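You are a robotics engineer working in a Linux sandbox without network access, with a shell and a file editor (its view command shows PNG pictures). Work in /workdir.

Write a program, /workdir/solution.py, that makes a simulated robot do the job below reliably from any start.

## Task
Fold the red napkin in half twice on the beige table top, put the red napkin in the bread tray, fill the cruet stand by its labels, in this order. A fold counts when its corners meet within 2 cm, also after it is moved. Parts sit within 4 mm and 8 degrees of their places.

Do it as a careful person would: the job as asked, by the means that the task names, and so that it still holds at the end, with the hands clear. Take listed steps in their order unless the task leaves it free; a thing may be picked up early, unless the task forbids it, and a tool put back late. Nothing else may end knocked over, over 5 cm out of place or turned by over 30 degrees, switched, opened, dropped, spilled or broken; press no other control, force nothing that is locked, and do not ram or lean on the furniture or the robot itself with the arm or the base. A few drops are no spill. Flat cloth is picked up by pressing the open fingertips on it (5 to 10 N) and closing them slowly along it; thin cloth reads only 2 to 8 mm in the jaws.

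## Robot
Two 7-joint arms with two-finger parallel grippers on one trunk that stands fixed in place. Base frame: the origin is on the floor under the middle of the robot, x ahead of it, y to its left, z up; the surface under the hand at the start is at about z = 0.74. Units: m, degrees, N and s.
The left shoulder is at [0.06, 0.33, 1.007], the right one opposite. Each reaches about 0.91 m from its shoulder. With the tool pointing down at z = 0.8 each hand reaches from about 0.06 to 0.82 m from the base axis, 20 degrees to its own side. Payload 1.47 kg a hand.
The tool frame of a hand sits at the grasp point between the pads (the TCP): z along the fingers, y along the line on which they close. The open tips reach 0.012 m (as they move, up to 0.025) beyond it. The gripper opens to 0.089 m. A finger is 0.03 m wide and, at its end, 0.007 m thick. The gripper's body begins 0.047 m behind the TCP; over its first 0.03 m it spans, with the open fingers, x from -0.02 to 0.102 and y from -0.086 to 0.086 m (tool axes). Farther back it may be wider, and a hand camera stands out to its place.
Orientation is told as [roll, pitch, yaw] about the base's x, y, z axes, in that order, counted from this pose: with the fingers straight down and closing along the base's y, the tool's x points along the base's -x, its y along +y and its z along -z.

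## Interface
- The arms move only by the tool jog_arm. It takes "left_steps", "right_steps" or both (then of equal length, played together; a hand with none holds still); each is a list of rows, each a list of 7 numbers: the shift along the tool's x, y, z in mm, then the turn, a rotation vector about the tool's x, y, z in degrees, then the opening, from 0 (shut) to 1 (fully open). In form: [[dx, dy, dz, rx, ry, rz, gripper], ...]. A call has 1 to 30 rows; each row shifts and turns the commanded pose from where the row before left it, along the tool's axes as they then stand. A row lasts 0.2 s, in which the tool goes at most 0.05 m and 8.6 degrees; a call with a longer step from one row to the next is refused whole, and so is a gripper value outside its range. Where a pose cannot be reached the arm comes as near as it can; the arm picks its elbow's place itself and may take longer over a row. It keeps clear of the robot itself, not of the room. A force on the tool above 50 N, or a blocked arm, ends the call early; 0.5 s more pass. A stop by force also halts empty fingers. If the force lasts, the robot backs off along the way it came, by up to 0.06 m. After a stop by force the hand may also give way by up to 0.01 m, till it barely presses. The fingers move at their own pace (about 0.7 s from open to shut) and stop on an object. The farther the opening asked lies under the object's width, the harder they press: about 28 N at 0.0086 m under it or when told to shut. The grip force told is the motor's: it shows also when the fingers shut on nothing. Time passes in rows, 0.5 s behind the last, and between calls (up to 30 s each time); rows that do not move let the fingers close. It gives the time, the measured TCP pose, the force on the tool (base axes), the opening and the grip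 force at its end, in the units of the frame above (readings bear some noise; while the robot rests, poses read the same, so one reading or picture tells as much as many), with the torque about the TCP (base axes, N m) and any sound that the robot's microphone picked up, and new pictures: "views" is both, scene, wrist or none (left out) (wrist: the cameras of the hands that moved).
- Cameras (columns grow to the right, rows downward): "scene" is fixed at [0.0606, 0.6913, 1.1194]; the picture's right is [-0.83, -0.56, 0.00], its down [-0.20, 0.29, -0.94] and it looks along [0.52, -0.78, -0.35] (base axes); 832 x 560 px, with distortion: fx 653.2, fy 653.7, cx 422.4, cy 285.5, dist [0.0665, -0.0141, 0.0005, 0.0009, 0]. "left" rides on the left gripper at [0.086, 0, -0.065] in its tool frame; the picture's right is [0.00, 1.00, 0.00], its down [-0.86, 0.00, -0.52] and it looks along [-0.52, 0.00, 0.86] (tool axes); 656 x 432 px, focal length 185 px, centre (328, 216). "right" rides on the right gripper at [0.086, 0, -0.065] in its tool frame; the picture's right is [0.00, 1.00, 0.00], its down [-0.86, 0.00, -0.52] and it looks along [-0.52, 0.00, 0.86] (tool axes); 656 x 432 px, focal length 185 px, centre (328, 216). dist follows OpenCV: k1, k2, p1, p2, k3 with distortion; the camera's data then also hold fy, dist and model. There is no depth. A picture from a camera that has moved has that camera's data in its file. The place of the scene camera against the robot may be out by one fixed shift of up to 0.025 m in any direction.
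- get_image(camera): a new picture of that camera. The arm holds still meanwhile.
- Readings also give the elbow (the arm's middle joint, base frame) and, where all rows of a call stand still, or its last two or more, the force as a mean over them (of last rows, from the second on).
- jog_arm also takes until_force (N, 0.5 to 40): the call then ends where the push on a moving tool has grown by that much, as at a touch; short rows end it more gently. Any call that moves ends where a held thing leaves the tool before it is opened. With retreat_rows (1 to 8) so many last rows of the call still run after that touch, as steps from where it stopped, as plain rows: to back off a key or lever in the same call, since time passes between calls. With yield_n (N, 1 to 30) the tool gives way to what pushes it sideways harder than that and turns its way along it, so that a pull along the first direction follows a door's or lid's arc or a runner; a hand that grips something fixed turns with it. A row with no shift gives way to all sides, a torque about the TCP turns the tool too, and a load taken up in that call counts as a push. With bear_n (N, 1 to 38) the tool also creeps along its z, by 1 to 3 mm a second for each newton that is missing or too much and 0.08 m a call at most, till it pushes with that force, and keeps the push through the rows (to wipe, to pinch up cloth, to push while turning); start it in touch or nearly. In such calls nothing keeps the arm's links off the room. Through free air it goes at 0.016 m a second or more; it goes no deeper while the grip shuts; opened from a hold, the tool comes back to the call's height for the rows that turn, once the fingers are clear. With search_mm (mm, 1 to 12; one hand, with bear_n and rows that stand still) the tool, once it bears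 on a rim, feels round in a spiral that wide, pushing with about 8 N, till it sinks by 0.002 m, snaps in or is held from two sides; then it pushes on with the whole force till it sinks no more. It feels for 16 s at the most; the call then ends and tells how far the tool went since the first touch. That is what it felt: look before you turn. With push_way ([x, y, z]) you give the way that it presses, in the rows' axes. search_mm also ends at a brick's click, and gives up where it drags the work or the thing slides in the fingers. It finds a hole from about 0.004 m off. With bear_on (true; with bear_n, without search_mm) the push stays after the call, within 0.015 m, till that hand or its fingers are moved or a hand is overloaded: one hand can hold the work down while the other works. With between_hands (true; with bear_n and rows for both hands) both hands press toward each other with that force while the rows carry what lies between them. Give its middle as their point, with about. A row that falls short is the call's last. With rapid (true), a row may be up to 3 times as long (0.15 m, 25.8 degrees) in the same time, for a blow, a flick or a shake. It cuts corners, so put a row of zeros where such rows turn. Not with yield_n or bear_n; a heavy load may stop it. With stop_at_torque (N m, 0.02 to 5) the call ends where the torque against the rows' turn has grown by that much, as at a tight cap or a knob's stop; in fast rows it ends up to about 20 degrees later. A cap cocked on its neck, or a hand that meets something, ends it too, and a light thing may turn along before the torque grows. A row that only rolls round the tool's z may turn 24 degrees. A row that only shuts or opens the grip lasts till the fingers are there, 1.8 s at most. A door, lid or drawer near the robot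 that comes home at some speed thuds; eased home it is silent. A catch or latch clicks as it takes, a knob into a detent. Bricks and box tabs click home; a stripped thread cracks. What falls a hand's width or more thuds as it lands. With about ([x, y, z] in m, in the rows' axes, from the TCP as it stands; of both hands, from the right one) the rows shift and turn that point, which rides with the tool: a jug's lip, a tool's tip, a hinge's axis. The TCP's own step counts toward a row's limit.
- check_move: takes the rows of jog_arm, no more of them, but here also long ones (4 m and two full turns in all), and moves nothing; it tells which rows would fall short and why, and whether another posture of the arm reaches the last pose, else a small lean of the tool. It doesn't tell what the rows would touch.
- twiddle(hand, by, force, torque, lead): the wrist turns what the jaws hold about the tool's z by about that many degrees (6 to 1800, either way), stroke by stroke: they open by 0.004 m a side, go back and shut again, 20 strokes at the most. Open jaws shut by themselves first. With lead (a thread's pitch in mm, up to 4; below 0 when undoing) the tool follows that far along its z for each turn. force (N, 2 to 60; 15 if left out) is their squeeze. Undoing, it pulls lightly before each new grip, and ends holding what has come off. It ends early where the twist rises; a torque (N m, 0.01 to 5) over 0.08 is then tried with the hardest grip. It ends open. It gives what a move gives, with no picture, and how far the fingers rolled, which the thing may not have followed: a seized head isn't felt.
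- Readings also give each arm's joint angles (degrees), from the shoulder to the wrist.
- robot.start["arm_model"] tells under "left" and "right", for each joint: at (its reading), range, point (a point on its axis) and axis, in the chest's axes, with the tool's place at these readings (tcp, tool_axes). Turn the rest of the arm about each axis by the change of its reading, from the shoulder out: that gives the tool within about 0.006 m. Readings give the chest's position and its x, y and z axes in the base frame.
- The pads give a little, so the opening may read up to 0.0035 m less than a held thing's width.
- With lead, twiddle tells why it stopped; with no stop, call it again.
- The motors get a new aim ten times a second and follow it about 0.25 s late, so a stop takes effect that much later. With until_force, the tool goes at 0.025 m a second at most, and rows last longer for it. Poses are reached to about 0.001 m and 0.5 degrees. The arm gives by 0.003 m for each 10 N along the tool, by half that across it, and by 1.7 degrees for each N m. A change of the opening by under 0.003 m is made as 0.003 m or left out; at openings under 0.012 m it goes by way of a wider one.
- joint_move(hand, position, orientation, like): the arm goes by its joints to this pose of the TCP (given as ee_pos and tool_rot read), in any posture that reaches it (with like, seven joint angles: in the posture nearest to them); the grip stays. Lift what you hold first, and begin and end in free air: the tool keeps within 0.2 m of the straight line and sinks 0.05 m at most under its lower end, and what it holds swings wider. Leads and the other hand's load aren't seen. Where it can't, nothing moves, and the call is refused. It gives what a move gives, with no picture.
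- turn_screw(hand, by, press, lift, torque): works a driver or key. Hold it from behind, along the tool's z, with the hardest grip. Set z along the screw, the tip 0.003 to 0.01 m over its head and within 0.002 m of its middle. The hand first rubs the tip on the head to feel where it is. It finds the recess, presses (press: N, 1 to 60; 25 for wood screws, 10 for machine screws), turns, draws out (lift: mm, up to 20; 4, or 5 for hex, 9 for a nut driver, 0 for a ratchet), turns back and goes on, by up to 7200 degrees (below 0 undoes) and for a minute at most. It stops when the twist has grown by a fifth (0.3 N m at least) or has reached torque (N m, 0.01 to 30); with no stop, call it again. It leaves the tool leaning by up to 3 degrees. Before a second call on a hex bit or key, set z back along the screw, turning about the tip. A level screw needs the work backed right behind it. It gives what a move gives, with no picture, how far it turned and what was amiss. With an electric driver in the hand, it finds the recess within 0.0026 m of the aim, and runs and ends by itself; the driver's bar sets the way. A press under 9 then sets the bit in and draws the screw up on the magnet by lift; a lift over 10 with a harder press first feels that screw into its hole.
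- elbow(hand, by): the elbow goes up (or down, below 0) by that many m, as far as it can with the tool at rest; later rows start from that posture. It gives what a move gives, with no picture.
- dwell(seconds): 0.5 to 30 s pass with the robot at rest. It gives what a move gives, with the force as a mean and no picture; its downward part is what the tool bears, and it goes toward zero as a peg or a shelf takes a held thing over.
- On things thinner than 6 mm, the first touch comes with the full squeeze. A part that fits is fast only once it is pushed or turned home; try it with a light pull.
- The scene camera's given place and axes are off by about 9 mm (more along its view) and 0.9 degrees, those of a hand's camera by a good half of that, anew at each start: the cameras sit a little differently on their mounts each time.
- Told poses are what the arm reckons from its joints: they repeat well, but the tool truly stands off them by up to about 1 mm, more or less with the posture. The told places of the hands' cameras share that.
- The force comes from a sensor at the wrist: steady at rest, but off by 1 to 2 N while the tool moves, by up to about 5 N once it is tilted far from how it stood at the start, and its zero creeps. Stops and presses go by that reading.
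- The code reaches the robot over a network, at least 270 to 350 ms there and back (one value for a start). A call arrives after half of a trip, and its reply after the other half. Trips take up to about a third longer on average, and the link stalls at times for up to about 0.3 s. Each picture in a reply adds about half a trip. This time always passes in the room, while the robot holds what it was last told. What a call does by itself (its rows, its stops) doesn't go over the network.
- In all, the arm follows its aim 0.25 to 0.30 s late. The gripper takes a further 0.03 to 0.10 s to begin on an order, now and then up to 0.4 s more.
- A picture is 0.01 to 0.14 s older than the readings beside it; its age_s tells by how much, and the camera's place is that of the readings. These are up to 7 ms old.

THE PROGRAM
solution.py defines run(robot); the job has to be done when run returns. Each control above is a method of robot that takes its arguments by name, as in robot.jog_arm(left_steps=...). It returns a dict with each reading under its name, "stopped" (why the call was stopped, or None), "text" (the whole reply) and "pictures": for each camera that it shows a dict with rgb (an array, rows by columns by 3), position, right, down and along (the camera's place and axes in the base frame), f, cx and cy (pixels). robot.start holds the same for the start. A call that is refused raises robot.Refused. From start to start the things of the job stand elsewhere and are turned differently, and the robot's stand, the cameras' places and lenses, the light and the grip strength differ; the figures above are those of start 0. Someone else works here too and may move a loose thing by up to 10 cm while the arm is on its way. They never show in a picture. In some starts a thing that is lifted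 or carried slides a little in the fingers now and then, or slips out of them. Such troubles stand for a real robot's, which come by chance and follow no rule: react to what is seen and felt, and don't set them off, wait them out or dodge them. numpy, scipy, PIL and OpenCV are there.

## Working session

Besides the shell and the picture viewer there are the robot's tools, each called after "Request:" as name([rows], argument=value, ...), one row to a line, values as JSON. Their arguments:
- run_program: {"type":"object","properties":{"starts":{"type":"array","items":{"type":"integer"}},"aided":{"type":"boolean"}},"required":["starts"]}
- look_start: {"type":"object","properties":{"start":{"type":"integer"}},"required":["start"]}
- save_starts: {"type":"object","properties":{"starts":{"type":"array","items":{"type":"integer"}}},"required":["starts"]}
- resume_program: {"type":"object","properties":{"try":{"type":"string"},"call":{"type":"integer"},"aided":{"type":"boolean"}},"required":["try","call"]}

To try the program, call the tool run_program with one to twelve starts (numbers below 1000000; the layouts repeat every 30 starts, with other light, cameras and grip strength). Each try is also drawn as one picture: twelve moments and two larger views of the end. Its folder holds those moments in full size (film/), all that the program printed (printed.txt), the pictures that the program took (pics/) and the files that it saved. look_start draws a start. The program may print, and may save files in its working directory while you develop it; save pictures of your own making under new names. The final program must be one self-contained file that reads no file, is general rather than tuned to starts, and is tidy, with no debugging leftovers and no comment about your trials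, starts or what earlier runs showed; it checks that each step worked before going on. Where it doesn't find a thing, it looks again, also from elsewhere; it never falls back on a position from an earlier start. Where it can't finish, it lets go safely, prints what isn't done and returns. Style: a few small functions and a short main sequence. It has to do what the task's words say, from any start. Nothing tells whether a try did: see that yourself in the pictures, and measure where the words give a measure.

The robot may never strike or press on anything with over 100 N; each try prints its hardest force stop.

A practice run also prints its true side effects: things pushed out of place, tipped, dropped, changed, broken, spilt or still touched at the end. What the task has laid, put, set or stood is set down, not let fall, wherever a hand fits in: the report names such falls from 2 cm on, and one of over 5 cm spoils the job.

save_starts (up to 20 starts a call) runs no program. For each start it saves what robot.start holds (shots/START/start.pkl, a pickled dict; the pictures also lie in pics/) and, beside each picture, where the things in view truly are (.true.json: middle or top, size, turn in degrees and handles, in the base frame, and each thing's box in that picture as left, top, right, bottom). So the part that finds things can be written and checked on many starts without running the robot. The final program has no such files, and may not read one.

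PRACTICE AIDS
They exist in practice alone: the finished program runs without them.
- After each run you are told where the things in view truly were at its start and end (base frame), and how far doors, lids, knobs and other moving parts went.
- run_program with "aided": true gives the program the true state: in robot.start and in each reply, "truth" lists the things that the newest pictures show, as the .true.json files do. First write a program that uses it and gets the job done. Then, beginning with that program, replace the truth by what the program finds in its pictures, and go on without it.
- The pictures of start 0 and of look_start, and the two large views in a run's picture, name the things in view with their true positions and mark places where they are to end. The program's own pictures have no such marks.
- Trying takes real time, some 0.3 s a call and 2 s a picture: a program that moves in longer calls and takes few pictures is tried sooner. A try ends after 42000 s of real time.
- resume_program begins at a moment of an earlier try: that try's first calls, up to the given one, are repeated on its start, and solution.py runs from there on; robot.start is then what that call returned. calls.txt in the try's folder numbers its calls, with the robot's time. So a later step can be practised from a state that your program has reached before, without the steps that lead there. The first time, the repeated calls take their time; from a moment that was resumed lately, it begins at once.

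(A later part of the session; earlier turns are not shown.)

Request:
run_program(starts=[913,916,911,919,923,902,900,907,901,915,905,922], aided=true)

```text
start 913: the program ran to its end; ended at 1909 s after 757 calls; force stops 0; side effects: none; picture: runs/040_start913/film.png
truly, at the start (base frame, m): red napkin middle [0.446, 0.169, 0.759], its own corners [[0.352, 0.255, 0.749], [0.43, 0.173, 0.741], [0.53, 0.142, 0.741], [0.408, 0.207, 0.782]], 22% lying open; beige table top top [0.56, 0.0, 0.74], turned -90.0 degrees; set basket top [0.417, -0.212, 0.744], turned -89.0 degrees; salt cellar middle [0.507, -0.036, 0.771], turned 113.0 degrees; pepper pot middle [0.663, -0.13, 0.771], turned -96.0 degrees; oil cruet middle [0.604, -0.282, 0.787], turned -145.0 degrees; vinegar cruet middle [0.602, -0.163, 0.787], turned -114.0 degrees; herb shaker middle [0.531, 0.279, 0.771], turned 79.0 degrees; bread tray middle [0.417, -0.212, 0.757], turned -89.0 degrees; cruet stand middle [0.612, 0.03, 0.752], turned -90.0 degrees
truly, at the end (base frame, m): red napkin middle [0.427, -0.209, 0.748], its own corners [[0.508, -0.145, 0.75], [0.487, -0.137, 0.755], [0.518, -0.126, 0.749], [0.488, -0.125, 0.745]], 27% lying open; beige table top top [0.56, 0.0, 0.74], turned -90.0 degrees; set basket top [0.417, -0.212, 0.744], turned -89.0 degrees; salt cellar middle [0.62, 0.132, 0.776], turned 120.0 degrees; pepper pot middle [0.62, 0.082, 0.776], turned -63.0 degrees; oil cruet middle [0.62, 0.031, 0.792], turned -169.0 degrees; vinegar cruet middle [0.623, -0.019, 0.792], turned -117.0 degrees; herb shaker middle [0.623, -0.069, 0.776], turned 79.0 degrees; bread tray middle [0.417, -0.212, 0.757], turned -89.0 degrees; cruet stand middle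 [0.613, 0.03, 0.752], turned -90.0 degrees; cruet set leaflet middle [0.807, -0.042, 0.873], turned -90.0 degrees
truly, parts that move: dough mixer speed dial turns from 0 (shut) to 120 (open) degrees: 0 at the start, 0 to 0 on the way, 0 at the end; dough mixer guard turns from 0 (shut) to 80 (open) degrees: 0 at the start, 0 to 0 on the way, 0 at the end; drinks fridge door turns from 0 (shut) to 112 (open) degrees: 0 at the start, 0 to 0 on the way, 0 at the end

start 916: the program ran to its end; ended at 1915 s after 767 calls; force stops 0; side effects: none; picture: runs/040_start916/film.png
truly, at the start (base frame, m): red napkin middle [0.469, 0.056, 0.758], its own corners [[0.364, 0.133, 0.741], [0.444, 0.067, 0.741], [0.575, 0.016, 0.741], [0.44, 0.131, 0.765]], 24% lying open; beige table top top [0.56, 0.0, 0.74], turned -90.0 degrees; set basket top [0.327, -0.177, 0.744], turned -89.0 degrees; salt cellar middle [0.525, -0.231, 0.771], turned -2.0 degrees; pepper pot middle [0.522, -0.153, 0.771], turned -72.0 degrees; oil cruet middle [0.611, -0.273, 0.787], turned -8.0 degrees; vinegar cruet middle [0.616, -0.204, 0.787], turned 92.0 degrees; herb shaker middle [0.488, 0.3, 0.771], turned 16.0 degrees; bread tray middle [0.327, -0.177, 0.757], turned -89.0 degrees; cruet stand middle [0.612, 0.03, 0.752], turned -90.0 degrees
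truly, at the end (base frame, m): red napkin middle [0.337, -0.178, 0.749], its own corners [[0.416, -0.092, 0.748], [0.411, -0.102, 0.747], [0.409, -0.096, 0.758], [0.413, -0.095, 0.753]], 25% lying open; beige table top top [0.56, 0.0, 0.74], turned -90.0 degrees; set basket top [0.327, -0.177, 0.744], turned -89.0 degrees; salt cellar middle [0.621, 0.129, 0.776], turned -2.0 degrees; pepper pot middle [0.622, 0.079, 0.776], turned -120.0 degrees; oil cruet middle [0.621, 0.029, 0.792], turned 168.0 degrees; vinegar cruet middle [0.62, -0.019, 0.792], turned 94.0 degrees; herb shaker middle [0.622, -0.069, 0.776], turned 14.0 degrees; cruet stand middle [0.612, 0.03, 0.752], turned -90.0 degrees; bread tray middle [0.327, -0.177, 0.757], turned -89.0 degrees; cruet set leaflet middle [0.794, -0.104, 0.873], turned -92.0 degrees
truly, parts that move: dough mixer speed dial turns from 0 (shut) to 120 (open) degrees: 0 at the start, 0 to 0 on the way, 0 at the end; dough mixer guard turns from 0 (shut) to 80 (open) degrees: 0 at the start, 0 to 0 on the way, 0 at the end; dough mixer hook turns from 0 (shut) to 180 (open) degrees: 0 at the start, 0 to 0 on the way, 0 at the end

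start 911: the program ran to its end; ended at 1829 s after 757 calls; force stops 1, the hardest at 50 N; side effects: set herbs on the floor; picture: runs/040_start911/film.png
truly, at the start (base frame, m): red napkin middle [0.425, 0.067, 0.757], its own corners [[0.343, 0.159, 0.741], [0.401, 0.073, 0.74], [0.515, 0.021, 0.741], [0.408, 0.085, 0.783]], 22% lying open; beige table top top [0.61, -0.05, 0.74], turned -90.0 degrees; set basket top [0.442, -0.247, 0.744], turned -100.0 degrees; salt cellar middle [0.667, -0.357, 0.771], turned 146.0 degrees; pepper pot middle [0.711, -0.293, 0.771], turned -166.0 degrees; oil cruet middle [0.63, -0.258, 0.787], turned 99.0 degrees; vinegar cruet middle [0.645, -0.204, 0.787], turned 86.0 degrees; herb shaker middle [0.567, 0.05, 0.771], turned 76.0 degrees; bread tray middle [0.442, -0.247, 0.757], turned -100.0 degrees
truly, at the end (base frame, m): red napkin middle [0.452, -0.242, 0.75], its own corners [[0.387, -0.148, 0.745], [0.391, -0.15, 0.757], [0.389, -0.152, 0.758], [0.406, -0.148, 0.745]], 24% lying open; beige table top top [0.61, -0.05, 0.74], turned -90.0 degrees; set basket top [0.442, -0.247, 0.744], turned -100.0 degrees; salt cellar middle [0.671, 0.081, 0.776], turned -145.0 degrees; pepper pot middle [0.67, 0.032, 0.776], turned -63.0 degrees; oil cruet middle [0.67, -0.021, 0.792], turned 104.0 degrees; vinegar cruet middle [0.67, -0.07, 0.792], turned 83.0 degrees; cruet stand middle [0.662, -0.02, 0.752], turned -90.0 degrees; cruet set leaflet middle [0.869, -0.05, 0.873], turned -90.0 degrees; bread tray middle [0.442, -0.247, 0.757], turned -100.0 degrees
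truly, parts that move: dough mixer speed dial turns from 0 (shut) to 120 (open) degrees: 0 at the start, 0 to 0 on the way, 0 at the end; dough mixer guard turns from 0 (shut) to 80 (open) degrees: 0 at the start, 0 to 0 on the way, 0 at the end; dough mixer hook turns from 0 (shut) to 180 (open) degrees: 0 at the start, 0 to 0 on the way, 0 at the end
Not done: fill the cruet stand (out of sight or reach: herbs).

start 919: the program ran to its end; ended at 2228 s after 934 calls; force stops 0; side effects: none; picture: runs/040_start919/film.png
truly, at the start (base frame, m): red napkin middle [0.511, 0.116, 0.758], its own corners [[0.42, 0.214, 0.748], [0.493, 0.136, 0.741], [0.626, 0.076, 0.741], [0.464, 0.164, 0.783]], 23% lying open; beige table top top [0.61, -0.05, 0.74], turned -90.0 degrees; set basket top [0.39, -0.221, 0.744], turned -79.0 degrees; salt cellar middle [0.583, -0.351, 0.771], turned 50.0 degrees; pepper pot middle [0.57, -0.226, 0.771], turned 49.0 degrees; oil cruet middle [0.64, -0.311, 0.787], turned 97.0 degrees; vinegar cruet middle [0.652, -0.246, 0.787], turned 121.0 degrees; herb shaker middle [0.739, 0.066, 0.771], turned 113.0 degrees; bread tray middle [0.39, -0.221, 0.757], turned -79.0 degrees; drinks fridge door middle [0.38, -0.737, 0.956], turned to 0.0 degrees (shut 0.0, open 112.0); cruet stand middle [0.662, -0.02, 0.752], turned -90.0 degrees
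truly, at the end (base frame, m): red napkin middle [0.394, -0.203, 0.748], its own corners [[0.308, -0.127, 0.745], [0.307, -0.146, 0.745], [0.301, -0.152, 0.751], [0.317, -0.129, 0.76]], 27% lying open; beige table top top [0.61, -0.05, 0.74], turned -90.0 degrees; set basket top [0.389, -0.221, 0.744], turned -79.0 degrees; salt cellar middle [0.577, -0.291, 0.756], turned -147.0 degrees; pepper pot middle [0.57, -0.226, 0.771], turned 49.0 degrees; oil cruet middle [0.64, -0.311, 0.787], turned 97.0 degrees; vinegar cruet middle [0.652, -0.246, 0.787], turned 121.0 degrees; herb shaker middle [0.739, 0.066, 0.771], turned 113.0 degrees; cruet stand middle [0.662, -0.02, 0.752], turned -90.0 degrees; bread tray middle [0.389, -0.221, 0.757], turned -79.0 degrees; cruet set leaflet middle [0.871, -0.057, 0.873], turned -90.0 degrees
truly, parts that move: drinks fridge door turns from 0 (shut) to 112 (open) degrees: 0 at the start, 0 to 0 on the way, 0 at the end; dough mixer speed dial turns from 0 (shut) to 120 (open) degrees: 0 at the start, 0 to 0 on the way, 0 at the end; dough mixer guard turns from 0 (shut) to 80 (open) degrees: 0 at the start, 0 to 0 on the way, 0 at the end
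Not done well: the napkin's corners seem to lie 3.0 cm apart.
Not done: fill the cruet stand (not in the stand: salt, pepper, oil, vinegar, herbs).

start 923: the program ran to its end; ended at 1823 s after 762 calls; force stops 0; side effects: none; picture: runs/040_start923/film.png
truly, at the start (base frame, m): red napkin middle [0.487, 0.107, 0.759], its own corners [[0.403, 0.202, 0.749], [0.47, 0.114, 0.741], [0.575, 0.026, 0.741], [0.432, 0.12, 0.773]], 20% lying open; beige table top top [0.61, 0.0, 0.74], turned -90.0 degrees; set basket top [0.385, -0.184, 0.744], turned -90.0 degrees; salt cellar middle [0.611, -0.196, 0.771], turned -23.0 degrees; pepper pot middle [0.607, -0.281, 0.771], turned -108.0 degrees; oil cruet middle [0.692, -0.156, 0.787], turned 88.0 degrees; vinegar cruet middle [0.549, -0.012, 0.787], turned 83.0 degrees; herb shaker middle [0.689, 0.223, 0.771], turned -105.0 degrees; bread tray middle [0.385, -0.184, 0.757], turned -90.0 degrees
truly, at the end (base frame, m): red napkin middle [0.395, -0.183, 0.748], its own corners [[0.476, -0.104, 0.745], [0.474, -0.103, 0.745], [0.485, -0.116, 0.749], [0.471, -0.103, 0.75]], 26% lying open; beige table top top [0.61, 0.0, 0.74], turned -90.0 degrees; set basket top [0.385, -0.184, 0.744], turned -90.0 degrees; salt cellar middle [0.672, 0.129, 0.776], turned -26.0 degrees; pepper pot middle [0.67, 0.079, 0.776], turned -157.0 degrees; oil cruet middle [0.672, 0.031, 0.792], turned 88.0 degrees; vinegar cruet middle [0.67, -0.02, 0.792], turned 92.0 degrees; herb shaker middle [0.67, -0.07, 0.776], turned -99.0 degrees; cruet stand middle [0.663, 0.03, 0.752], turned -90.0 degrees; bread tray middle [0.385, -0.184, 0.757], turned -90.0 degrees; cruet set leaflet middle [0.859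, 0.033, 0.873], turned -93.0 degrees
truly, parts that move: dough mixer speed dial turns from 0 (shut) to 120 (open) degrees: 0 at the start, 0 to 0 on the way, 0 at the end; dough mixer guard turns from 0 (shut) to 80 (open) degrees: 0 at the start, 0 to 0 on the way, 0 at the end

start 902: the program ran to its end; ended at 1841 s after 743 calls; force stops 0; side effects: none; picture: runs/040_start902/film.png
truly, at the start (base frame, m): red napkin middle [0.492, 0.121, 0.761], its own corners [[0.439, 0.244, 0.741], [0.483, 0.131, 0.742], [0.54, 0.003, 0.741], [0.455, 0.18, 0.783]], 23% lying open; beige table top top [0.61, 0.05, 0.74], turned -90.0 degrees; set basket top [0.396, -0.092, 0.744], turned -92.0 degrees; salt cellar middle [0.608, -0.256, 0.771], turned -102.0 degrees; pepper pot middle [0.609, -0.092, 0.771], turned -144.0 degrees; oil cruet middle [0.678, -0.171, 0.787], turned 132.0 degrees; vinegar cruet middle [0.733, -0.106, 0.787], turned -111.0 degrees; herb shaker middle [0.697, 0.284, 0.771], turned 16.0 degrees; cruet stand middle [0.662, 0.08, 0.752], turned -90.0 degrees; bread tray middle [0.396, -0.092, 0.757], turned -92.0 degrees; drinks fridge door middle [0.38, -0.638, 0.956], turned to 0.0 degrees (shut 0.0, open 112.0)
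truly, at the end (base frame, m): red napkin middle [0.405, -0.081, 0.749], its own corners [[0.5, -0.027, 0.745], [0.456, -0.005, 0.745], [0.488, -0.017, 0.745], [0.467, 0.0, 0.752]], 28% lying open; beige table top top [0.61, 0.05, 0.74], turned -90.0 degrees; set basket top [0.396, -0.092, 0.744], turned -92.0 degrees; salt cellar middle [0.67, 0.179, 0.776], turned -98.0 degrees; pepper pot middle [0.672, 0.13, 0.776], turned -140.0 degrees; oil cruet middle [0.672, 0.079, 0.792], turned 73.0 degrees; vinegar cruet middle [0.672, 0.031, 0.792], turned 165.0 degrees; herb shaker middle [0.672, -0.021, 0.776], turned 20.0 degrees; cruet stand middle [0.662, 0.08, 0.752], turned -90.0 degrees; bread tray middle [0.396, -0.092, 0.757], turned -92.0 degrees; cruet set leaflet middle [0.869, 0.05, 0.873], turned -90.0 degrees
truly, parts that move: drinks fridge door turns from 0 (shut) to 112 (open) degrees: 0 at the start, 0 to 0 on the way, 0 at the end; dough mixer speed dial turns from 0 (shut) to 120 (open) degrees: 0 at the start, 0 to 0 on the way, 0 at the end; dough mixer guard turns from 0 (shut) to 80 (open) degrees: 0 at the start, 0 to 0 on the way, 0 at the end; dough mixer hook turns from 0 (shut) to 180 (open) degrees: 0 at the start, 0 to 0 on the way, 0 at the end
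Not done well: the napkin's corners seem to lie 5.5 cm apart.

start 900: the program ran to its end; ended at 2020 s after 857 calls; force stops 0; side effects: none; picture: runs/040_start900/film.png
truly, at the start (base frame, m): red napkin middle [0.484, 0.128, 0.76], its own corners [[0.366, 0.164, 0.757], [0.454, 0.118, 0.741], [0.6, 0.096, 0.741], [0.422, 0.184, 0.765]], 20% lying open; beige table top top [0.66, -0.05, 0.74], turned -90.0 degrees; set basket top [0.433, -0.25, 0.744], turned -89.0 degrees; salt cellar middle [0.845, -0.328, 0.771], turned -75.0 degrees; pepper pot middle [0.484, -0.07, 0.771], turned -162.0 degrees; oil cruet middle [0.678, -0.252, 0.787], turned 99.0 degrees; vinegar cruet middle [0.734, -0.206, 0.787], turned 173.0 degrees; herb shaker middle [0.726, 0.165, 0.771], turned -127.0 degrees; bread tray middle [0.433, -0.25, 0.757], turned -89.0 degrees; drinks fridge door middle [0.43, -0.738, 0.956], turned to 0.0 degrees (shut 0.0, open 112.0); cruet stand middle [0.712, -0.02, 0.752], turned -90.0 degrees
truly, at the end (base frame, m): red napkin middle [0.441, -0.243, 0.751], its own corners [[0.397, -0.162, 0.748], [0.364, -0.191, 0.745], [0.37, -0.158, 0.753], [0.382, -0.16, 0.745]], 24% lying open; beige table top top [0.66, -0.05, 0.74], turned -90.0 degrees; set basket top [0.433, -0.25, 0.744], turned -89.0 degrees; salt cellar middle [0.718, 0.08, 0.776], turned -73.0 degrees; pepper pot middle [0.565, -0.038, 0.756], turned -140.0 degrees; oil cruet middle [0.719, -0.019, 0.792], turned 102.0 degrees; vinegar cruet middle [0.72, -0.069, 0.792], turned -132.0 degrees; herb shaker middle [0.722, -0.119, 0.776], turned -133.0 degrees; cruet stand middle [0.712, -0.02, 0.752], turned -90.0 degrees; cruet set leaflet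 middle [0.899, -0.048, 0.873], turned -94.0 degrees
truly, parts that move: drinks fridge door turns from 0 (shut) to 112 (open) degrees: 0 at the start, 0 to 0 on the way, 0 at the end; dough mixer speed dial turns from 0 (shut) to 120 (open) degrees: 0 at the start, 0 to 0 on the way, 0 at the end; dough mixer guard turns from 0 (shut) to 80 (open) degrees: 0 at the start, 0 to 0 on the way, 0 at the end
Not done well: the napkin's corners seem to lie 4.3 cm apart.
Not done: fill the cruet stand (out of sight or reach: pepper).

start 907: the program ran to its end; ended at 492 s after 243 calls; force stops 0; side effects: none; picture: runs/040_start907/film.png
truly, at the start (base frame, m): red napkin middle [0.516, 0.099, 0.758], its own corners [[0.394, 0.142, 0.741], [0.496, 0.097, 0.741], [0.602, 0.099, 0.741], [0.483, 0.119, 0.775]], 21% lying open; beige table top top [0.66, -0.05, 0.74], turned -90.0 degrees; set basket top [0.447, -0.251, 0.744], turned -85.0 degrees; salt cellar middle [0.617, -0.016, 0.771], turned -145.0 degrees; pepper pot middle [0.623, -0.129, 0.771], turned 109.0 degrees; oil cruet middle [0.714, -0.266, 0.787], turned 123.0 degrees; vinegar cruet middle [0.775, -0.223, 0.787], turned 149.0 degrees; herb shaker middle [0.746, 0.196, 0.771], turned -106.0 degrees; bread tray middle [0.447, -0.251, 0.757], turned -85.0 degrees
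truly, at the end (base frame, m): red napkin middle [0.45, -0.249, 0.748], its own corners [[0.364, -0.177, 0.75], [0.364, -0.179, 0.746], [0.364, -0.178, 0.745], [0.363, -0.18, 0.745]], 24% lying open; beige table top top [0.66, -0.05, 0.74], turned -90.0 degrees; set basket top [0.447, -0.251, 0.744], turned -85.0 degrees; salt cellar middle [0.722, 0.08, 0.776], turned -128.0 degrees; pepper pot middle [0.723, 0.031, 0.776], turned 109.0 degrees; oil cruet middle [0.721, -0.019, 0.792], turned -173.0 degrees; vinegar cruet middle [0.72, -0.068, 0.792], turned -123.0 degrees; herb shaker middle [0.721, -0.12, 0.776], turned -115.0 degrees; cruet stand middle [0.713, -0.019, 0.752], turned -90.0 degrees; bread tray middle [0.447, -0.251, 0.757], turned -85.0 degrees; cruet set leaflet middle [0.921, -0.12, 0.873], turned -90.0 degrees
truly, parts that move: dough mixer speed dial turns from 0 (shut) to 120 (open) degrees: 0 at the start, 0 to 0 on the way, 0 at the end; dough mixer guard turns from 0 (shut) to 80 (open) degrees: 0 at the start, 0 to 0 on the way, 0 at the end

start 901: the program ran to its end; ended at 619 s after 282 calls; force stops 0; side effects: none; picture: runs/040_start901/film.png
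truly, at the start (base frame, m): red napkin middle [0.507, 0.167, 0.759], its own corners [[0.457, 0.264, 0.741], [0.476, 0.171, 0.741], [0.603, 0.084, 0.741], [0.451, 0.238, 0.762]], 22% lying open; beige table top top [0.66, 0.0, 0.74], turned -90.0 degrees; set basket top [0.439, -0.19, 0.744], turned -84.0 degrees; salt cellar middle [0.614, 0.001, 0.771], turned -131.0 degrees; pepper pot middle [0.605, -0.167, 0.771], turned 161.0 degrees; oil cruet middle [0.733, -0.163, 0.787], turned 67.0 degrees; vinegar cruet middle [0.625, -0.089, 0.787], turned 116.0 degrees; herb shaker middle [0.751, 0.2, 0.771], turned -86.0 degrees; bread tray middle [0.439, -0.19, 0.757], turned -84.0 degrees; cruet stand middle [0.712, 0.03, 0.752], turned -90.0 degrees
truly, at the end (base frame, m): red napkin middle [0.44, -0.186, 0.749], its own corners [[0.351, -0.111, 0.745], [0.375, -0.12, 0.749], [0.356, -0.113, 0.747], [0.354, -0.114, 0.746]], 24% lying open; beige table top top [0.66, 0.0, 0.74], turned -90.0 degrees; set basket top [0.439, -0.19, 0.744], turned -84.0 degrees; salt cellar middle [0.722, 0.13, 0.776], turned -126.0 degrees; pepper pot middle [0.722, 0.08, 0.776], turned 110.0 degrees; oil cruet middle [0.72, 0.029, 0.792], turned 112.0 degrees; vinegar cruet middle [0.721, -0.018, 0.792], turned -64.0 degrees; herb shaker middle [0.722, -0.069, 0.776], turned -91.0 degrees; cruet stand middle [0.713, 0.03, 0.752], turned -90.0 degrees; bread tray middle [0.439, -0.19, 0.757], turned -84.0 degrees; cruet set leaflet middle [0.925, 0.045, 0.873], turned -91.0 degrees
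truly, parts that move: dough mixer speed dial turns from 0 (shut) to 120 (open) degrees: 0 at the start, 0 to 0 on the way, 0 at the end; drinks fridge door turns from 0 (shut) to 112 (open) degrees: 0 at the start, 0 to 0 on the way, 0 at the end; dough mixer guard turns from 0 (shut) to 80 (open) degrees: 0 at the start, 0 to 0 on the way, 0 at the end

start 915: the program ran to its end; ended at 469 s after 229 calls; force stops 0; side effects: none; picture: runs/040_start915/film.png
truly, at the start (base frame, m): red napkin middle [0.494, 0.176, 0.758], its own corners [[0.4, 0.266, 0.759], [0.472, 0.192, 0.741], [0.584, 0.123, 0.741], [0.462, 0.236, 0.772]], 22% lying open; beige table top top [0.66, 0.05, 0.74], turned -90.0 degrees; set basket top [0.427, -0.15, 0.744], turned -93.0 degrees; salt cellar middle [0.653, -0.237, 0.771], turned -123.0 degrees; pepper pot middle [0.619, -0.002, 0.771], turned 119.0 degrees; oil cruet middle [0.724, -0.211, 0.787], turned -72.0 degrees; vinegar cruet middle [0.668, -0.09, 0.787], turned 39.0 degrees; herb shaker middle [0.733, 0.26, 0.771], turned 95.0 degrees; bread tray middle [0.427, -0.15, 0.757], turned -93.0 degrees; cruet stand middle [0.712, 0.08, 0.752], turned -90.0 degrees
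truly, at the end (base frame, m): red napkin middle [0.427, -0.15, 0.749], its own corners [[0.345, -0.069, 0.747], [0.354, -0.07, 0.746], [0.348, -0.071, 0.745], [0.347, -0.079, 0.745]], 23% lying open; beige table top top [0.66, 0.05, 0.74], turned -90.0 degrees; set basket top [0.427, -0.15, 0.744], turned -93.0 degrees; salt cellar middle [0.722, 0.185, 0.776], turned -108.0 degrees; pepper pot middle [0.723, 0.135, 0.776], turned 116.0 degrees; oil cruet middle [0.72, 0.085, 0.792], turned -126.0 degrees; vinegar cruet middle [0.722, 0.035, 0.792], turned 34.0 degrees; herb shaker middle [0.721, -0.015, 0.776], turned 89.0 degrees; cruet stand middle [0.713, 0.084, 0.752], turned -90.0 degrees; bread tray middle [0.427, -0.15, 0.757], turned -93.0 degrees; cruet set leaflet middle [0.915, 0.066, 0.873], turned -90.0 degrees
truly, parts that move: dough mixer speed dial turns from 0 (shut) to 120 (open) degrees: 0 at the start, 0 to 0 on the way, 0 at the end; dough mixer guard turns from 0 (shut) to 80 (open) degrees: 0 at the start, 0 to 0 on the way, 0 at the end

start 905: the program ran to its end; ended at 2065 s after 873 calls; force stops 0; side effects: none; picture: runs/040_start905/film.png
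truly, at the start (base frame, m): red napkin middle [0.54, 0.045, 0.756], its own corners [[0.464, 0.149, 0.741], [0.516, 0.055, 0.741], [0.602, -0.012, 0.741], [0.682, 0.09, 0.741]], 29% lying open; beige table top top [0.71, -0.05, 0.74], turned -90.0 degrees; set basket top [0.521, -0.199, 0.744], turned -87.0 degrees; salt cellar middle [0.645, -0.359, 0.771], turned 109.0 degrees; pepper pot middle [0.685, -0.263, 0.771], turned 114.0 degrees; oil cruet middle [0.757, -0.271, 0.787], turned 80.0 degrees; vinegar cruet middle [0.722, -0.188, 0.787], turned 12.0 degrees; herb shaker middle [0.666, -0.044, 0.771], turned 174.0 degrees; bread tray middle [0.521, -0.199, 0.757], turned -87.0 degrees
truly, at the end (base frame, m): red napkin middle [0.523, -0.203, 0.749], its own corners [[0.431, -0.141, 0.753], [0.457, -0.138, 0.747], [0.438, -0.129, 0.754], [0.425, -0.149, 0.745]], 25% lying open; beige table top top [0.71, -0.05, 0.74], turned -90.0 degrees; set basket top [0.521, -0.199, 0.744], turned -87.0 degrees; salt cellar middle [0.589, -0.358, 0.756], turned 90.0 degrees; pepper pot middle [0.771, 0.031, 0.776], turned 150.0 degrees; oil cruet middle [0.757, -0.271, 0.787], turned 80.0 degrees; vinegar cruet middle [0.722, -0.188, 0.787], turned 12.0 degrees; herb shaker middle [0.78, 0.171, 0.771], turned 178.0 degrees; bread tray middle [0.521, -0.199, 0.757], turned -87.0 degrees; cruet stand middle [0.763, -0.019, 0.752], turned -90.0 degrees; cruet set leaflet middle [0.969, -0.05, 0.873], turned -90.0 degrees
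truly, parts that move: dough mixer speed dial turns from 0 (shut) to 120 (open) degrees: 0 at the start, 0 to 0 on the way, 0 at the end; dough mixer guard turns from 0 (shut) to 80 (open) degrees: 0 at the start, 0 to 0 on the way, 0 at the end; dough mixer hook turns from 0 (shut) to 180 (open) degrees: 0 at the start, 0 to 0 on the way, 0 at the end; drinks fridge door turns from 0 (shut) to 112 (open) degrees: 0 at the start, 0 to 0 on the way, 0 at the end
Not done well: the napkin's corners seem to lie 2.6 cm apart.
Not done: fill the cruet stand (not in the stand: salt, oil, vinegar, herbs).

start 922: the program ran to its end; ended at 2060 s after 789 calls; force stops 0; side effects: none; picture: runs/040_start922/film.png
truly, at the start (base frame, m): red napkin middle [0.588, 0.274, 0.758], its own corners [[0.492, 0.372, 0.741], [0.566, 0.281, 0.741], [0.71, 0.228, 0.741], [0.573, 0.349, 0.769]], 23% lying open; beige table top top [0.71, 0.1, 0.74], turned -90.0 degrees; set basket top [0.466, -0.026, 0.744], turned -90.0 degrees; salt cellar middle [0.715, -0.153, 0.771], turned 103.0 degrees; pepper pot middle [0.644, 0.084, 0.771], turned 11.0 degrees; oil cruet middle [0.641, -0.101, 0.787], turned -133.0 degrees; vinegar cruet middle [0.67, -0.024, 0.787], turned 44.0 degrees; herb shaker middle [0.684, 0.36, 0.771], turned 111.0 degrees; bread tray middle [0.466, -0.026, 0.757], turned -90.0 degrees; drinks fridge door middle [0.48, -0.587, 0.956], turned to 0.0 degrees (shut 0.0, open 112.0); cruet stand middle [0.762, 0.13, 0.752], turned -90.0 degrees
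truly, at the end (base frame, m): red napkin middle [0.544, 0.323, 0.744], its own corners [[0.592, 0.494, 0.742], [0.38, 0.27, 0.743], [0.384, 0.266, 0.744], [0.586, 0.453, 0.75]], 44% lying open; beige table top top [0.71, 0.1, 0.74], turned -90.0 degrees; set basket top [0.466, -0.026, 0.744], turned -90.0 degrees; salt cellar middle [0.715, -0.153, 0.771], turned 103.0 degrees; pepper pot middle [0.752, -0.056, 0.771], turned -3.0 degrees; oil cruet middle [0.641, -0.101, 0.787], turned -133.0 degrees; vinegar cruet middle [0.67, -0.024, 0.787], turned 44.0 degrees; herb shaker middle [0.774, 0.363, 0.771], turned 110.0 degrees; cruet stand middle [0.762, 0.13, 0.752], turned -90.0 degrees; cruet set leaflet middle [0.927, 0.164, 0.873], turned -94.0 degrees; bread tray middle [0.466, -0.026, 0.757], turned -90.0 degrees; dough mixer guard middle [0.6, 0.604, 0.583], turned to 0.0 degrees (shut 0.0, open 80.0); dough mixer speed dial middle [0.688, 0.657, 0.68], turned to 0.0 degrees (shut 0.0, open 120.0)
truly, parts that move: drinks fridge door turns from 0 (shut) to 112 (open) degrees: 0 at the start, 0 to 0 on the way, 0 at the end; dough mixer speed dial turns from 0 (shut) to 120 (open) degrees: 0 at the start, 0 to 0 on the way, 0 at the end; dough mixer guard turns from 0 (shut) to 80 (open) degrees: 0 at the start, 0 to 0 on the way, 0 at the end; dough mixer hook turns from 0 (shut) to 180 (open) degrees: 0 at the start, 0 to 0 on the way, 0 at the end
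Not done: fold the napkin and put it in the tray; fill the cruet stand (the napkin could not be laid flat and folded in time).
```

```bash
cd /workdir; cat w/t1.py; python3 w/t1.py 040; grep -h FINISH runs/040*/log.txt | tr '\n' ';'
```

```text
import sys,glob,re,numpy as np
def cs(l): return np.array(eval(l[l.index('[['):l.index(']]')+2]))
for d in sorted(glob.glob(f'runs/{sys.argv[1]}_*')):
    out=[]; L=open(d+'/log.txt').read().split('\n')
    for i,l in enumerate(L):
        w=l.split()
        if not w: continue
        if w[0]=='ROOM': out.append('room@%d'%float(w[2]))
        if w[0]=='ROUND': out.append('%d'%(100*float(w[5])))
        if w[0]=='targets': out.append('[%s/%d'%(l.split('span')[1].split()[0][2:],1000*float(w[-1])))
        if l.startswith('F1 abort'): out.append('X]')
        if l.startswith('ST f1'): c=cs(l); out.append('F1(%d,%d|%d,%d)'%(*(c[0]-c[1])[:2],*((c[3]-c[2])[:2]*[-1,1])))
        if w[0]=='HEMGAP': out.append('h'+w[2])
        if w[0]=='LOPSIDED': out.append('L(%s)'%','.join(w[1:]))
        if l.startswith('ST layA'): out.append('F2=%s'%w[2])
        if w[0]=='GAP': out.append('g%s/%s'%(w[1],L[i+1].split()[2] if L[i+1].startswith('ST') else '?'))
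        if w[0]=='TABLE' and w[1]=='OK': out.append('OK@%d'%float(w[-1]))
        if w[0]=='DONE': out.append('**DONE %s@%d**'%(w[2],float(w[-1])))
        if w[0]=='SMOOTH': out.append('s')
        if 'STOP' in l and 'force' in l and '50' in l: out.append('!!')
        if l.startswith('HELD'): out.append('HELD')
        if l.startswith('pair F F'): out.append('fetch')
    print(d[-3:],' '.join(out))
900 17 32 69 96 103 [325/4 F1(-3,-3|7,-5) h4 h11 52 L(1,-1,-18) g24/25 g16/25 OK@287 g30/32 32 fetch 29 82 84 94 !! [334/4 F1(-11,-4|2,-8) h11 h21 50 L(20,-26,-3) 50 L(19,-3,-9) 50 L(14,-21,-20) 50 99 [335/4 F1(-8,1|12,-29) h9 h19 52 50 49 L(-1,-2,-5) g84/92 25 51 43 65 40 82 84 98 [315/19 X] 96 s s 104 [329/5 F1(-7,2|9,-14) h12 h18 52 L(-1,-7,-12) g21/37 g16/37 OK@1223 g17/34 23 20 37 39 43 48 41 42 91 X] 88 s s 90 [33/22 F1(-45,-1|11,-10) h28 h18 48 L(-4,-4,-20) g51/45 OK@1737 g33/49 g44/45 g44/45 g43/44 **DONE 43@1818**
901 20 39 73 104 [326/5 F1(-5,-29|7,-4) h6 h14 52 L(-6,9,-18) g17/30 OK@279 g20/34 g18/26 g11/26 **DONE 11@353**
902 22 fetch 26 60 96 [315/6 F1(5,7|6,-28) h31 h22 48 42 46 45 56 76 77 36 25 59 72 81 80 81 82 78 80 75 80 81 86 84 88 s s 52 79 78 82 87 s s s 87 83 88 s s 90 85 s 86 92 [306/25 X] 84 74 81 96 s s 99 93 s 94 92 s s 99 88 90 s 91 89 s 91 [265/14 F1(19,4|16,-37) h65 h46 46 L(-16,20,-16) g33/73 OK@1620 g55/49 **DONE 55@1661**
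905 28 50 75 100 [319/5 F1(-11,2|11,-8) h8 h40 52 43 57 100 [306/12 X] 100 s s 101 99 s 101 97 s 99 92 s 92 98 s s 99 96 s 101 98 [319/11 F1(2,-6|-1,-20) h46 h59 53 51 68 91 100 [299/16 X] 94 s s 95 92 s s 83 100 s s 101 [319/3 F1(12,-2|7,-27) h53 h8 52 93 [325/1 F1(-12,-2|11,-7) h8 h36 52 42 47 105 [329/8 F1(0,-5|-3,-10) h5 h8 52 L(16,2,-20) g24/30 g21/30 24 57 103 [325/7 F1(3,-6|-16,-21) h10 h51 52 43 47 103 [326/7 F1(4,-5|-11,-21) h8 h16 51 L(15,-11,-10) g38/32 g26/32 OK@1699 g26/32 g26/34 **DONE 26@1756**
907 19 49 94 [318/5 F1(2,-1|3,-12) h6 h15 52 L(-6,9,-20) g11/19 OK@221 g5/6 **DONE 5@259**
911 21 48 89 91 s 91 89 91 s 90 91 93 s 93 96 s s 95 88 98 [319/8 F1(6,10|22,-8) h53 h175 48 38 50 98 96 s !! s s 100 [323/10 F1(-7,3|18,10) h11 h9 51 L(13,-11,-18) 51 L(13,-11,-10) 50 48 43 47 47 65 97 98 [324/12 F1(-7,-7|6,-1) h8 h24 49 43 65 87 94 s 96 97 s s 95 83 86 s s 88 93 s 95 [31/14 X] 93 s 94 95 s 95 100 [326/10 F1(2,-3|-3,-3) h15 h4 52 L(5,16,-20) g28/24 g17/20 OK@1632 g3/22 **DONE 3@1675**
913 20 38 26 60 52 51 27 34 64 88 90 s s 96 96 s 101 92 s 94 101 [313/16 X] 92 s s 91 101 [333/3 F1(-20,16|8,-5) h29 h15 51 45 47 51 40 44 68 51 39 90 91 s 92 90 s 92 98 s 99 95 s 64 45 63 101 [316/15 X] 93 94 95 s 93 102 s 103 103 s 96 100 [317/13 F1(-11,6|14,20) h42 h152 51 50 L(16,-15,-9) g46/41 g38/31 g38/34 g37/34 OK@1669 g19/33 **DONE 19@1711**
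915 20 46 97 97 [328/8 F1(-2,13|7,-11) h18 h19 51 L(1,-3,-14) g3/19 OK@239 g3/11 **DONE 3@281** !!
916 23 44 !! 60 81 79 70 101 [285/12 X] 95 97 s 97 99 s 97 84 83 93 s 100 97 s s 102 103 s 103 [311/11 X] 92 s 93 99 96 s 95 98 s 101 [287/9 X] HELD 22 47 37 73 93 s 83 81 99 s 101 102 s 102 102 s 104 94 96 98 s 99 95 83 91 s s 98 97 s s 94 97 s s 100 [314/7 F1(3,-11|-2,-13) h12 h5 51 L(5,15,-20) g18/26 OK@1622 g2/13 **DONE 2@1663** !!
919 21 32 59 !! 67 78 77 80 92 94 s 99 [332/5 F1(-6,-1|6,-7) h7 h13 51 50 50 50 44 50 57 55 95 100 [325/22 X] 90 s 91 92 s 93 93 s 89 98 [318/9 F1(-9,6|7,-7) h30 h15 51 43 50 44 63 61 83 102 [328/8 F1(-4,-4|0,-51) h4 h38 51 42 46 47 60 38 83 100 [316/23 X] 100 s s 101 [327/13 F1(-8,2|11,-15) h36 h39 51 42 50 47 69 78 93 [324/10 F1(-13,2|7,5) h50 h5 37 37 78 92 !! [325/11 F1(11,-8|-5,-10) h22 h55 50 49 L(-1,6,-20) g17/43 OK@1860 g46/27 g27/31 g35/28 g30/30 **DONE 30@1961**
922 !! 21 46 70 98 [324/5 F1(-5,-5|5,0) h4 h25 51 90 102 [315/8 F1(-4,-4|13,-12) h4 h22 51 46 44 41 37 32 19 31 47 36 23 40 20 18 33 19 34 67 81 93 96 [317/1 F1(-22,-11|8,-6) h29 h11 50 94 101 [318/9 F1(-1,-3|3,-13) h4 h17 51 L(-2,0,-16) g15/22 OK@1226 g37/31 g42/39 32 fetch 28 71 92 [301/7 X] 97 [305/7 X] 94 s 98 98 X] 35 35 35 fetch 44 57 !! 74 65 59 66 79 80 92 [329/3 F1(-25,-27|1,-6) h31 h9 48 45 44
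923 18 44 63 69 97 95 s s 67 83 103 s s 102 [334/20 X] 95 s 96 101 [308/16 X] 95 s 95 100 [332/6 F1(-2,0|-4,-63) h6 h34 49 46 53 39 41 30 92 102 s s 101 [33/4 F1(-5,0|-7,-24) h5 h13 52 L(-6,17,-14) 51 L(-2,8,-6) g36/31 26 47 102 99 [327/4 F1(-40,3|13,-9) h14 h39 49 96 [315/10 F1(-2,1|2,-11) h13 h17 52 L(3,4,-10) g22/18 26 52 52 49 77 65 98 [304/17 X] 94 s 95 103 !! [322/3 F1(-13,10|8,-9) h20 h9 52 L(16,-10,-12) g25/24 g18/23 OK@1592 g22/21 g18/19 **DONE 18@1646**
FINISH t 2020.3 wall 5630;FINISH t 619.0 wall 1074;FINISH t 1839.9 wall 4580;FINISH t 2063.8 wall 4830;FINISH t 492.4 wall 914;FINISH t 1828.6 wall 4693;FINISH t 1909.0 wall 4684;FINISH t 468.2 wall 927;FINISH t 1914.9 wall 4300;FINISH t 2226.7 wall 6062;FINISH t 2059.4 wall 6301;FINISH t 1823.1 wall 4621;
```

```bash
cd /workdir; for s in 911 919 900 905; do echo == $s; grep -n "^MOVE\|  low\|  END\|down dz\|PUT BACK\|SOUND\|  cmp\|STOP.*\(limit\|blocked\)\|  stand\|  way" runs/040_start$s/log.txt | cut -c1-200 | head -40; done
```

```text
== 911
8:  cmp salt:1 pepper:1 oil:2 vinegar:2 herbs:2 []
9:MOVE herbs left 0 0.015 spins -29 -29 [0.674 0.174 0.74 ] t 24.5
10:  low 1.16 err [-0.1  1.9] tilt 0 z [0.74, 0.802]
11:  way [0.09 0.09 0.05 0.02 0.02 0.02 0.02 0.02 0.02 0.02 0.02 0.02 0.02 0.02]
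16:  END False err [140. 174.] tilt 90 z [0.735, 0.777]
23:  cmp salt:1 pepper:1 oil:2 vinegar:2 herbs:MISSING ['herbs']
30:  cmp salt:1 pepper:4 oil:2 vinegar:2 herbs:MISSING ['herbs']
159:  #246 SOUND ['heard: thud']
170:  #262 t651.3 STOP stopped in row 2 (right hand): the force on the tool passed its limit at 50 N (the reading ([0.4352, 0.2226, 1.03], [0.0, -1.4, 0.0], [12.7, -16.9, 2.9, 123.7, 0.8, 73.4, 105.4]
444:  cmp salt:1 pepper:1 oil:2 vinegar:2 herbs:MISSING ['herbs']
451:  cmp salt:1 pepper:4 oil:2 vinegar:2 herbs:MISSING ['herbs']
452:MOVE salt right 28 0.01 spins -92 -26 None t 1704.5
453:  stand [ 0.669 -0.018 -0.275] 0.72 err [-2.  2.] tilt 0 z [0.74, 0.765]
454:  low 1.32 err [0.5 1.7] tilt 0 z [0.74, 0.802]
455:  way [0.05 0.09 0.09 0.09 0.06 0.06 0.05 0.05 0.05 0.05 0.05 0.05 0.05 0.05]
457:  down dz [0. 0.] 0.0036 0.0316
461:  END True err [-1.5  1. ] tilt 0 z [0.745, 0.807]
462:MOVE pepper right 15 0.011 spins -12 91 None t 1744.6
463:  stand [ 0.669 -0.017 -0.425] 0.7 err [-1.7  2.8] tilt 0 z [0.74, 0.765]
464:  low 1.21 err [-0.   1.3] tilt 0 z [0.74, 0.802]
465:  way [0.02 0.02 0.02 0.02 0.03 0.03 0.03 0.03 0.05 0.05 0.05 0.05 0.05 0.05]
467:  down dz [0. 0.] 0.0026 0.0316
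471:  END True err [-0.3  0.7] tilt 0 z [0.745, 0.807]
472:MOVE oil right 0 0.013 spins -98 -93 None t 1772.9
473:  stand [ 0.67  -0.018 -0.65 ] 0.69 err [-1.4  1.8] tilt 0 z [0.74, 0.765]
474:  low 1.6 err [-0.   3.5] tilt 0 z [0.74, 0.835]
475:  way [0.02 0.02 0.02 0.03 0.03 0.03 0.03 0.03 0.03 0.05 0.05 0.05 0.05 0.06]
477:  down dz [0. 0.] 0.0012 0.032
481:  END True err [-0.4  2.7] tilt 0 z [0.745, 0.84]
482:MOVE vinegar right 0 0.014 spins -78 -82 None t 1800.1
483:  stand [ 0.669 -0.018 -0.425] 0.68 err [-1.8  2.2] tilt 0 z [0.74, 0.765]
484:  low 1.28 err [-0.8  2. ] tilt 0 z [0.74, 0.835]
485:  way [0.02 0.02 0.02 0.03 0.03 0.03 0.03 0.05 0.05 0.05 0.05 0.05 0.05 0.06]
487:  down dz [0. 0.] 0.0005 0.032
491:  END True err [-1.2  2.2] tilt 0 z [0.745, 0.84]
== 919
8:  cmp salt:4 pepper:1 oil:3 vinegar:2 herbs:2 []
527:  cmp salt:4 pepper:1 oil:3 vinegar:2 herbs:2 []
528:MOVE salt right 15 0.005 spins -122 -11 None t 1974.2
529:  stand [ 0.669 -0.021 -0.125] 0.65 err [-1.7 -0.7] tilt 0 z [0.74, 0.765]
530:  low 1.07 err [-0.2  0.3] tilt 0 z [0.74, 0.802]
531:  way [0.02 0.05 0.05 0.05 0.05 0.05 0.05 0.05 0.03 0.03 0.03 0.05 0.05 0.05]
536:  END False err [ 92.5 370.3] tilt 90 z [0.738, 0.774]
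543:  cmp salt:61 pepper:1 oil:3 vinegar:2 herbs:2 ['salt']
544:MOVE salt right 15 0.003 spins -135 -11 None t 2016.1
545:  stand [ 0.67  -0.02  -0.125] 0.64 err [-1.4 -0.2] tilt 0 z [0.74, 0.765]
546:  low 0.29 err [ 56.6 -48.7] tilt 90 z [0.738, 0.774]
550:  END False err [ 92.8 370.7] tilt 90 z [0.738, 0.774]
557:  cmp salt:61 pepper:4 oil:3 vinegar:2 herbs:2 ['salt']
558:MOVE salt right 15 0.003 spins -120 -11 None t 2053.4
559:  stand [ 0.669 -0.02  -0.2  ] 0.64 err [-1.5 -0.4] tilt 0 z [0.74, 0.765]
560:  low 0.29 err [ 35.7 -28.5] tilt 90 z [0.738, 0.774]
564:  END False err [ 92.8 370.6] tilt 90 z [0.738, 0.774]
571:  cmp salt:61 pepper:1 oil:3 vinegar:2 herbs:2 ['salt']
572:MOVE salt right 15 0.003 spins -120 -11 None t 2085.9
573:  stand [ 0.67  -0.021 -0.125] 0.64 err [-1.4 -0.5] tilt 0 z [0.74, 0.765]
574:  low 0.31 err [ 36.7 -28.3] tilt 90 z [0.738, 0.774]
578:  END False err [ 92.8 370.4] tilt 90 z [0.738, 0.774]
585:  cmp salt:61 pepper:4 oil:3 vinegar:2 herbs:2 ['salt']
586:MOVE salt right 15 0.003 spins -120 -11 None t 2122.1
587:  stand [ 0.67 -0.02  0.1 ] 0.64 err [-1.4  0. ] tilt 0 z [0.74, 0.765]
588:  low 0.24 err [ 33.1 -32. ] tilt 90 z [0.738, 0.774]
592:  END False err [ 92.4 371. ] tilt 90 z [0.738, 0.774]
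599:  cmp salt:61 pepper:1 oil:3 vinegar:2 herbs:2 ['salt']
600:MOVE salt right 15 0.003 spins -120 -11 None t 2157.9
601:  stand [ 0.669 -0.02   0.25 ] 0.64 err [-1.8  0. ] tilt 0 z [0.74, 0.765]
602:  low 0.26 err [ 33.7 -28.3] tilt 90 z [0.738, 0.774]
606:  END False err [ 91.7 371. ] tilt 90 z [0.738, 0.774]
613:  cmp salt:61 pepper:4 oil:3 vinegar:2 herbs:2 ['salt']
614:MOVE salt right 15 0.003 spins -135 -11 None t 2191.5
615:  stand [ 0.67  -0.02  -0.275] 0.65 err [-1.2 -0.1] tilt 0 z [0.74, 0.765]
616:  low 0.32 err [ 58.5 -48.3] tilt 90 z [0.738, 0.774]
620:  END False err [ 93.2 370.9] tilt 90 z [0.738, 0.774]
627:  cmp salt:61 pepper:4 oil:3 vinegar:2 herbs:2 ['salt']
== 900
8:  cmp salt:3 pepper:2 oil:3 vinegar:1 herbs:2 []
9:MOVE pepper right 0 0.015 spins 32 18 [ 0.625 -0.147  0.74 ] t 23.5
10:  low 1.21 err [-1.5 -0.8] tilt 0 z [0.74, 0.802]
11:  way [0.02 0.02 0.02 0.02 0.02 0.02 0.02 0.02 0.02 0.02 0.02 0.02 0.02 0.02]
13:  down dz [0. 0.] 0.0158 0.0277
17:  END True err [12.5  1.2] tilt 0 z [0.74, 0.802]
480:  cmp salt:3 pepper:4 oil:3 vinegar:1 herbs:2 []
481:MOVE pepper left 15 0.013 spins -41 -39 None t 1833.8
482:  stand [ 0.721 -0.018  0.025] 0.74 err [-0.4  1.7] tilt 0 z [0.74, 0.765]
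483:  low 1.27 err [-0.3  1.4] tilt 0 z [0.74, 0.802]
484:  way [0.02 0.02 0.02 0.02 0.03 0.03 0.03 0.05 0.05 0.05 0.05 0.05 0.05 0.05]
489:  END False err [94.6 18.7] tilt 90 z [0.734, 0.778]
496:  cmp salt:3 pepper:MISSING oil:3 vinegar:1 herbs:2 ['pepper']
503:  cmp salt:3 pepper:MISSING oil:3 vinegar:1 herbs:2 ['pepper']
504:MOVE herbs left 28 0.012 spins -29 -34 None t 1890.4
505:  stand [ 0.72  -0.018  0.4  ] 0.75 err [-1.   1.5] tilt 0 z [0.74, 0.765]
506:  low 1.42 err [0.  1.2] tilt 0 z [0.74, 0.802]
507:  way [0.02 0.02 0.02 0.02 0.02 0.02 0.03 0.03 0.03 0.03 0.05 0.05 0.05 0.05]
509:  down dz [0. 0.] -0.0008 0.0317
513:  END True err [-1.3  0.6] tilt 0 z [0.745, 0.807]
514:MOVE oil right 15 0.013 spins -8 -5 None t 1928.8
515:  stand [ 0.719 -0.019  0.025] 0.68 err [-1.9  0.5] tilt 0 z [0.74, 0.765]
516:  low 1.39 err [-0.3  0.2] tilt 0 z [0.74, 0.835]
517:  way [0.02 0.02 0.02 0.02 0.03 0.03 0.03 0.03 0.05 0.05 0.05 0.05 0.05 0.05]
519:  down dz [0. 0.] 0.0006 0.032
523:  END True err [ 0.1 -0.5] tilt 0 z [0.745, 0.84]
524:MOVE vinegar right 15 0.012 spins 41 97 None t 1958.7
525:  stand [ 0.719 -0.019 -0.2  ] 0.7 err [-1.9  1.3] tilt 0 z [0.74, 0.765]
526:  low 1.44 err [-0.5 -0.3] tilt 0 z [0.74, 0.835]
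527:  way [0.02 0.02 0.02 0.02 0.03 0.03 0.03 0.03 0.03 0.03 0.05 0.05 0.05 0.05]
529:  down dz [0. 0.] 0.0009 0.0317
533:  END True err [-1.1  0.3] tilt 0 z [0.745, 0.84]
534:MOVE salt right 40 -0.008 spins 15 17 None t 1985.9
535:  stand [ 0.718 -0.019 -0.2  ] 0.69 err [-2.6  0.5] tilt 0 z [0.74, 0.765]
536:  low 1.3 err [-0.2  0. ] tilt 0 z [0.74, 0.802]
537:  way [0.09 0.09 0.06 0.02 0.02 0.05 0.05 0.05 0.03 0.03 0.06 0.07 0.07 0.05]
539:  down dz [0. 0.] -0.0007 0.032
543:  END True err [0.7 0.5] tilt 0 z [0.745, 0.807]
== 905
8:  cmp salt:2 pepper:2 oil:2 vinegar:2 herbs:5 []
9:MOVE herbs left 15 0.013 spins -31 -27 [0.778 0.171 0.74 ] t 25.0
10:  low 1.25 err [-2.1 -0.4] tilt 0 z [0.74, 0.802]
11:  way [0.09 0.09 0.09 0.05 0.02 0.02 0.05 0.05 0.05 0.05 0.05 0.05 0.05 0.02]
13:  down dz [0. 0.] -0.0001 0.0316
17:  END True err [-1.9  0.3] tilt 0 z [0.74, 0.802]
467:  cmp salt:2 pepper:2 oil:2 vinegar:2 herbs:4 []
468:MOVE salt right 28 0.01 spins -63 30 None t 1772.6
469:  stand [ 0.771 -0.018 -0.575] 0.67 err [-0.4  1.6] tilt 0 z [0.74, 0.765]
470:  low 1.24 err [-0.1  0.8] tilt 0 z [0.74, 0.802]
471:  way [0.05 0.06 0.06 0.06 0.06 0.05 0.05 0.03 0.03 0.03 0.05 0.05 0.05 0.05]
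476:  END False err [182.6 439.5] tilt 90 z [0.736, 0.776]
483:  cmp salt:131 pepper:2 oil:2 vinegar:2 herbs:4 ['salt']
484:MOVE salt right 0 0.001 spins -7 -4 [ 0.678 -0.029  0.74 ] t 1817.9
485:  low 0.31 err [ 74.1 113.6] tilt 90 z [0.736, 0.776]
489:  END False err [ 89.1 329.3] tilt 90 z [0.736, 0.776]
496:  cmp salt:131 pepper:2 oil:2 vinegar:2 herbs:4 ['salt']
497:MOVE salt right 0 0.001 spins -7 -4 [ 0.678 -0.029  0.74 ] t 1852.8
498:  low 0.4 err [ 58.6 123.3] tilt 90 z [0.736, 0.776]
502:  END False err [ 89.1 329.3] tilt 90 z [0.736, 0.776]
509:  cmp salt:145 pepper:2 oil:2 vinegar:2 herbs:4 ['salt']
510:MOVE pepper right 28 0.002 spins -39 -3 None t 1889.5
511:  stand [ 0.771 -0.019 -0.725] 0.67 err [-0.3  1.5] tilt 0 z [0.74, 0.765]
512:  low 1.39 err [-0.1 -0.1] tilt 0 z [0.74, 0.802]
513:  way [0.09 0.09 0.09 0.09 0.02 0.02 0.03 0.03 0.03 0.05 0.05 0.05 0.05 0.05]
515:  down dz [0. 0.] 0.018 0.0316
517:  down dz [0.003 0.   ] 0.0194 0.0316
519:  down dz [0.001 0.002] 0.019 0.0316
521:  down dz [-0.001  0.002] 0.017 0.0316
523:  down dz [-0.003  0.   ] -0.0006 0.0316
527:  END True err [0.3 0.4] tilt 0 z [0.745, 0.807]
528:MOVE salt right 0 0.003 spins 9 9 [0.538 0.051 0.74 ] t 1939.0
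529:  low 0.53 err [ 58.1 135.3] tilt 90 z [0.736, 0.776]
533:  END False err [-50.9 409.3] tilt 90 z [0.736, 0.776]
540:  cmp salt:156 pepper:5 oil:2 vinegar:2 herbs:4 ['salt']
541:MOVE salt left 40 0.001 spins 3 -64 None t 1966.0
542:  stand [ 0.769 -0.022  0.325] 0.72 err [-2.8 -2.7] tilt 0 z [0.74, 0.765]
543:  low 0.38 err [ 66.4 144. ] tilt 90 z [0.736, 0.776]
547:  END False err [179.6 436.4] tilt 90 z [0.736, 0.776]
554:  cmp salt:145 pepper:4 oil:2 vinegar:2 herbs:4 ['salt']
```

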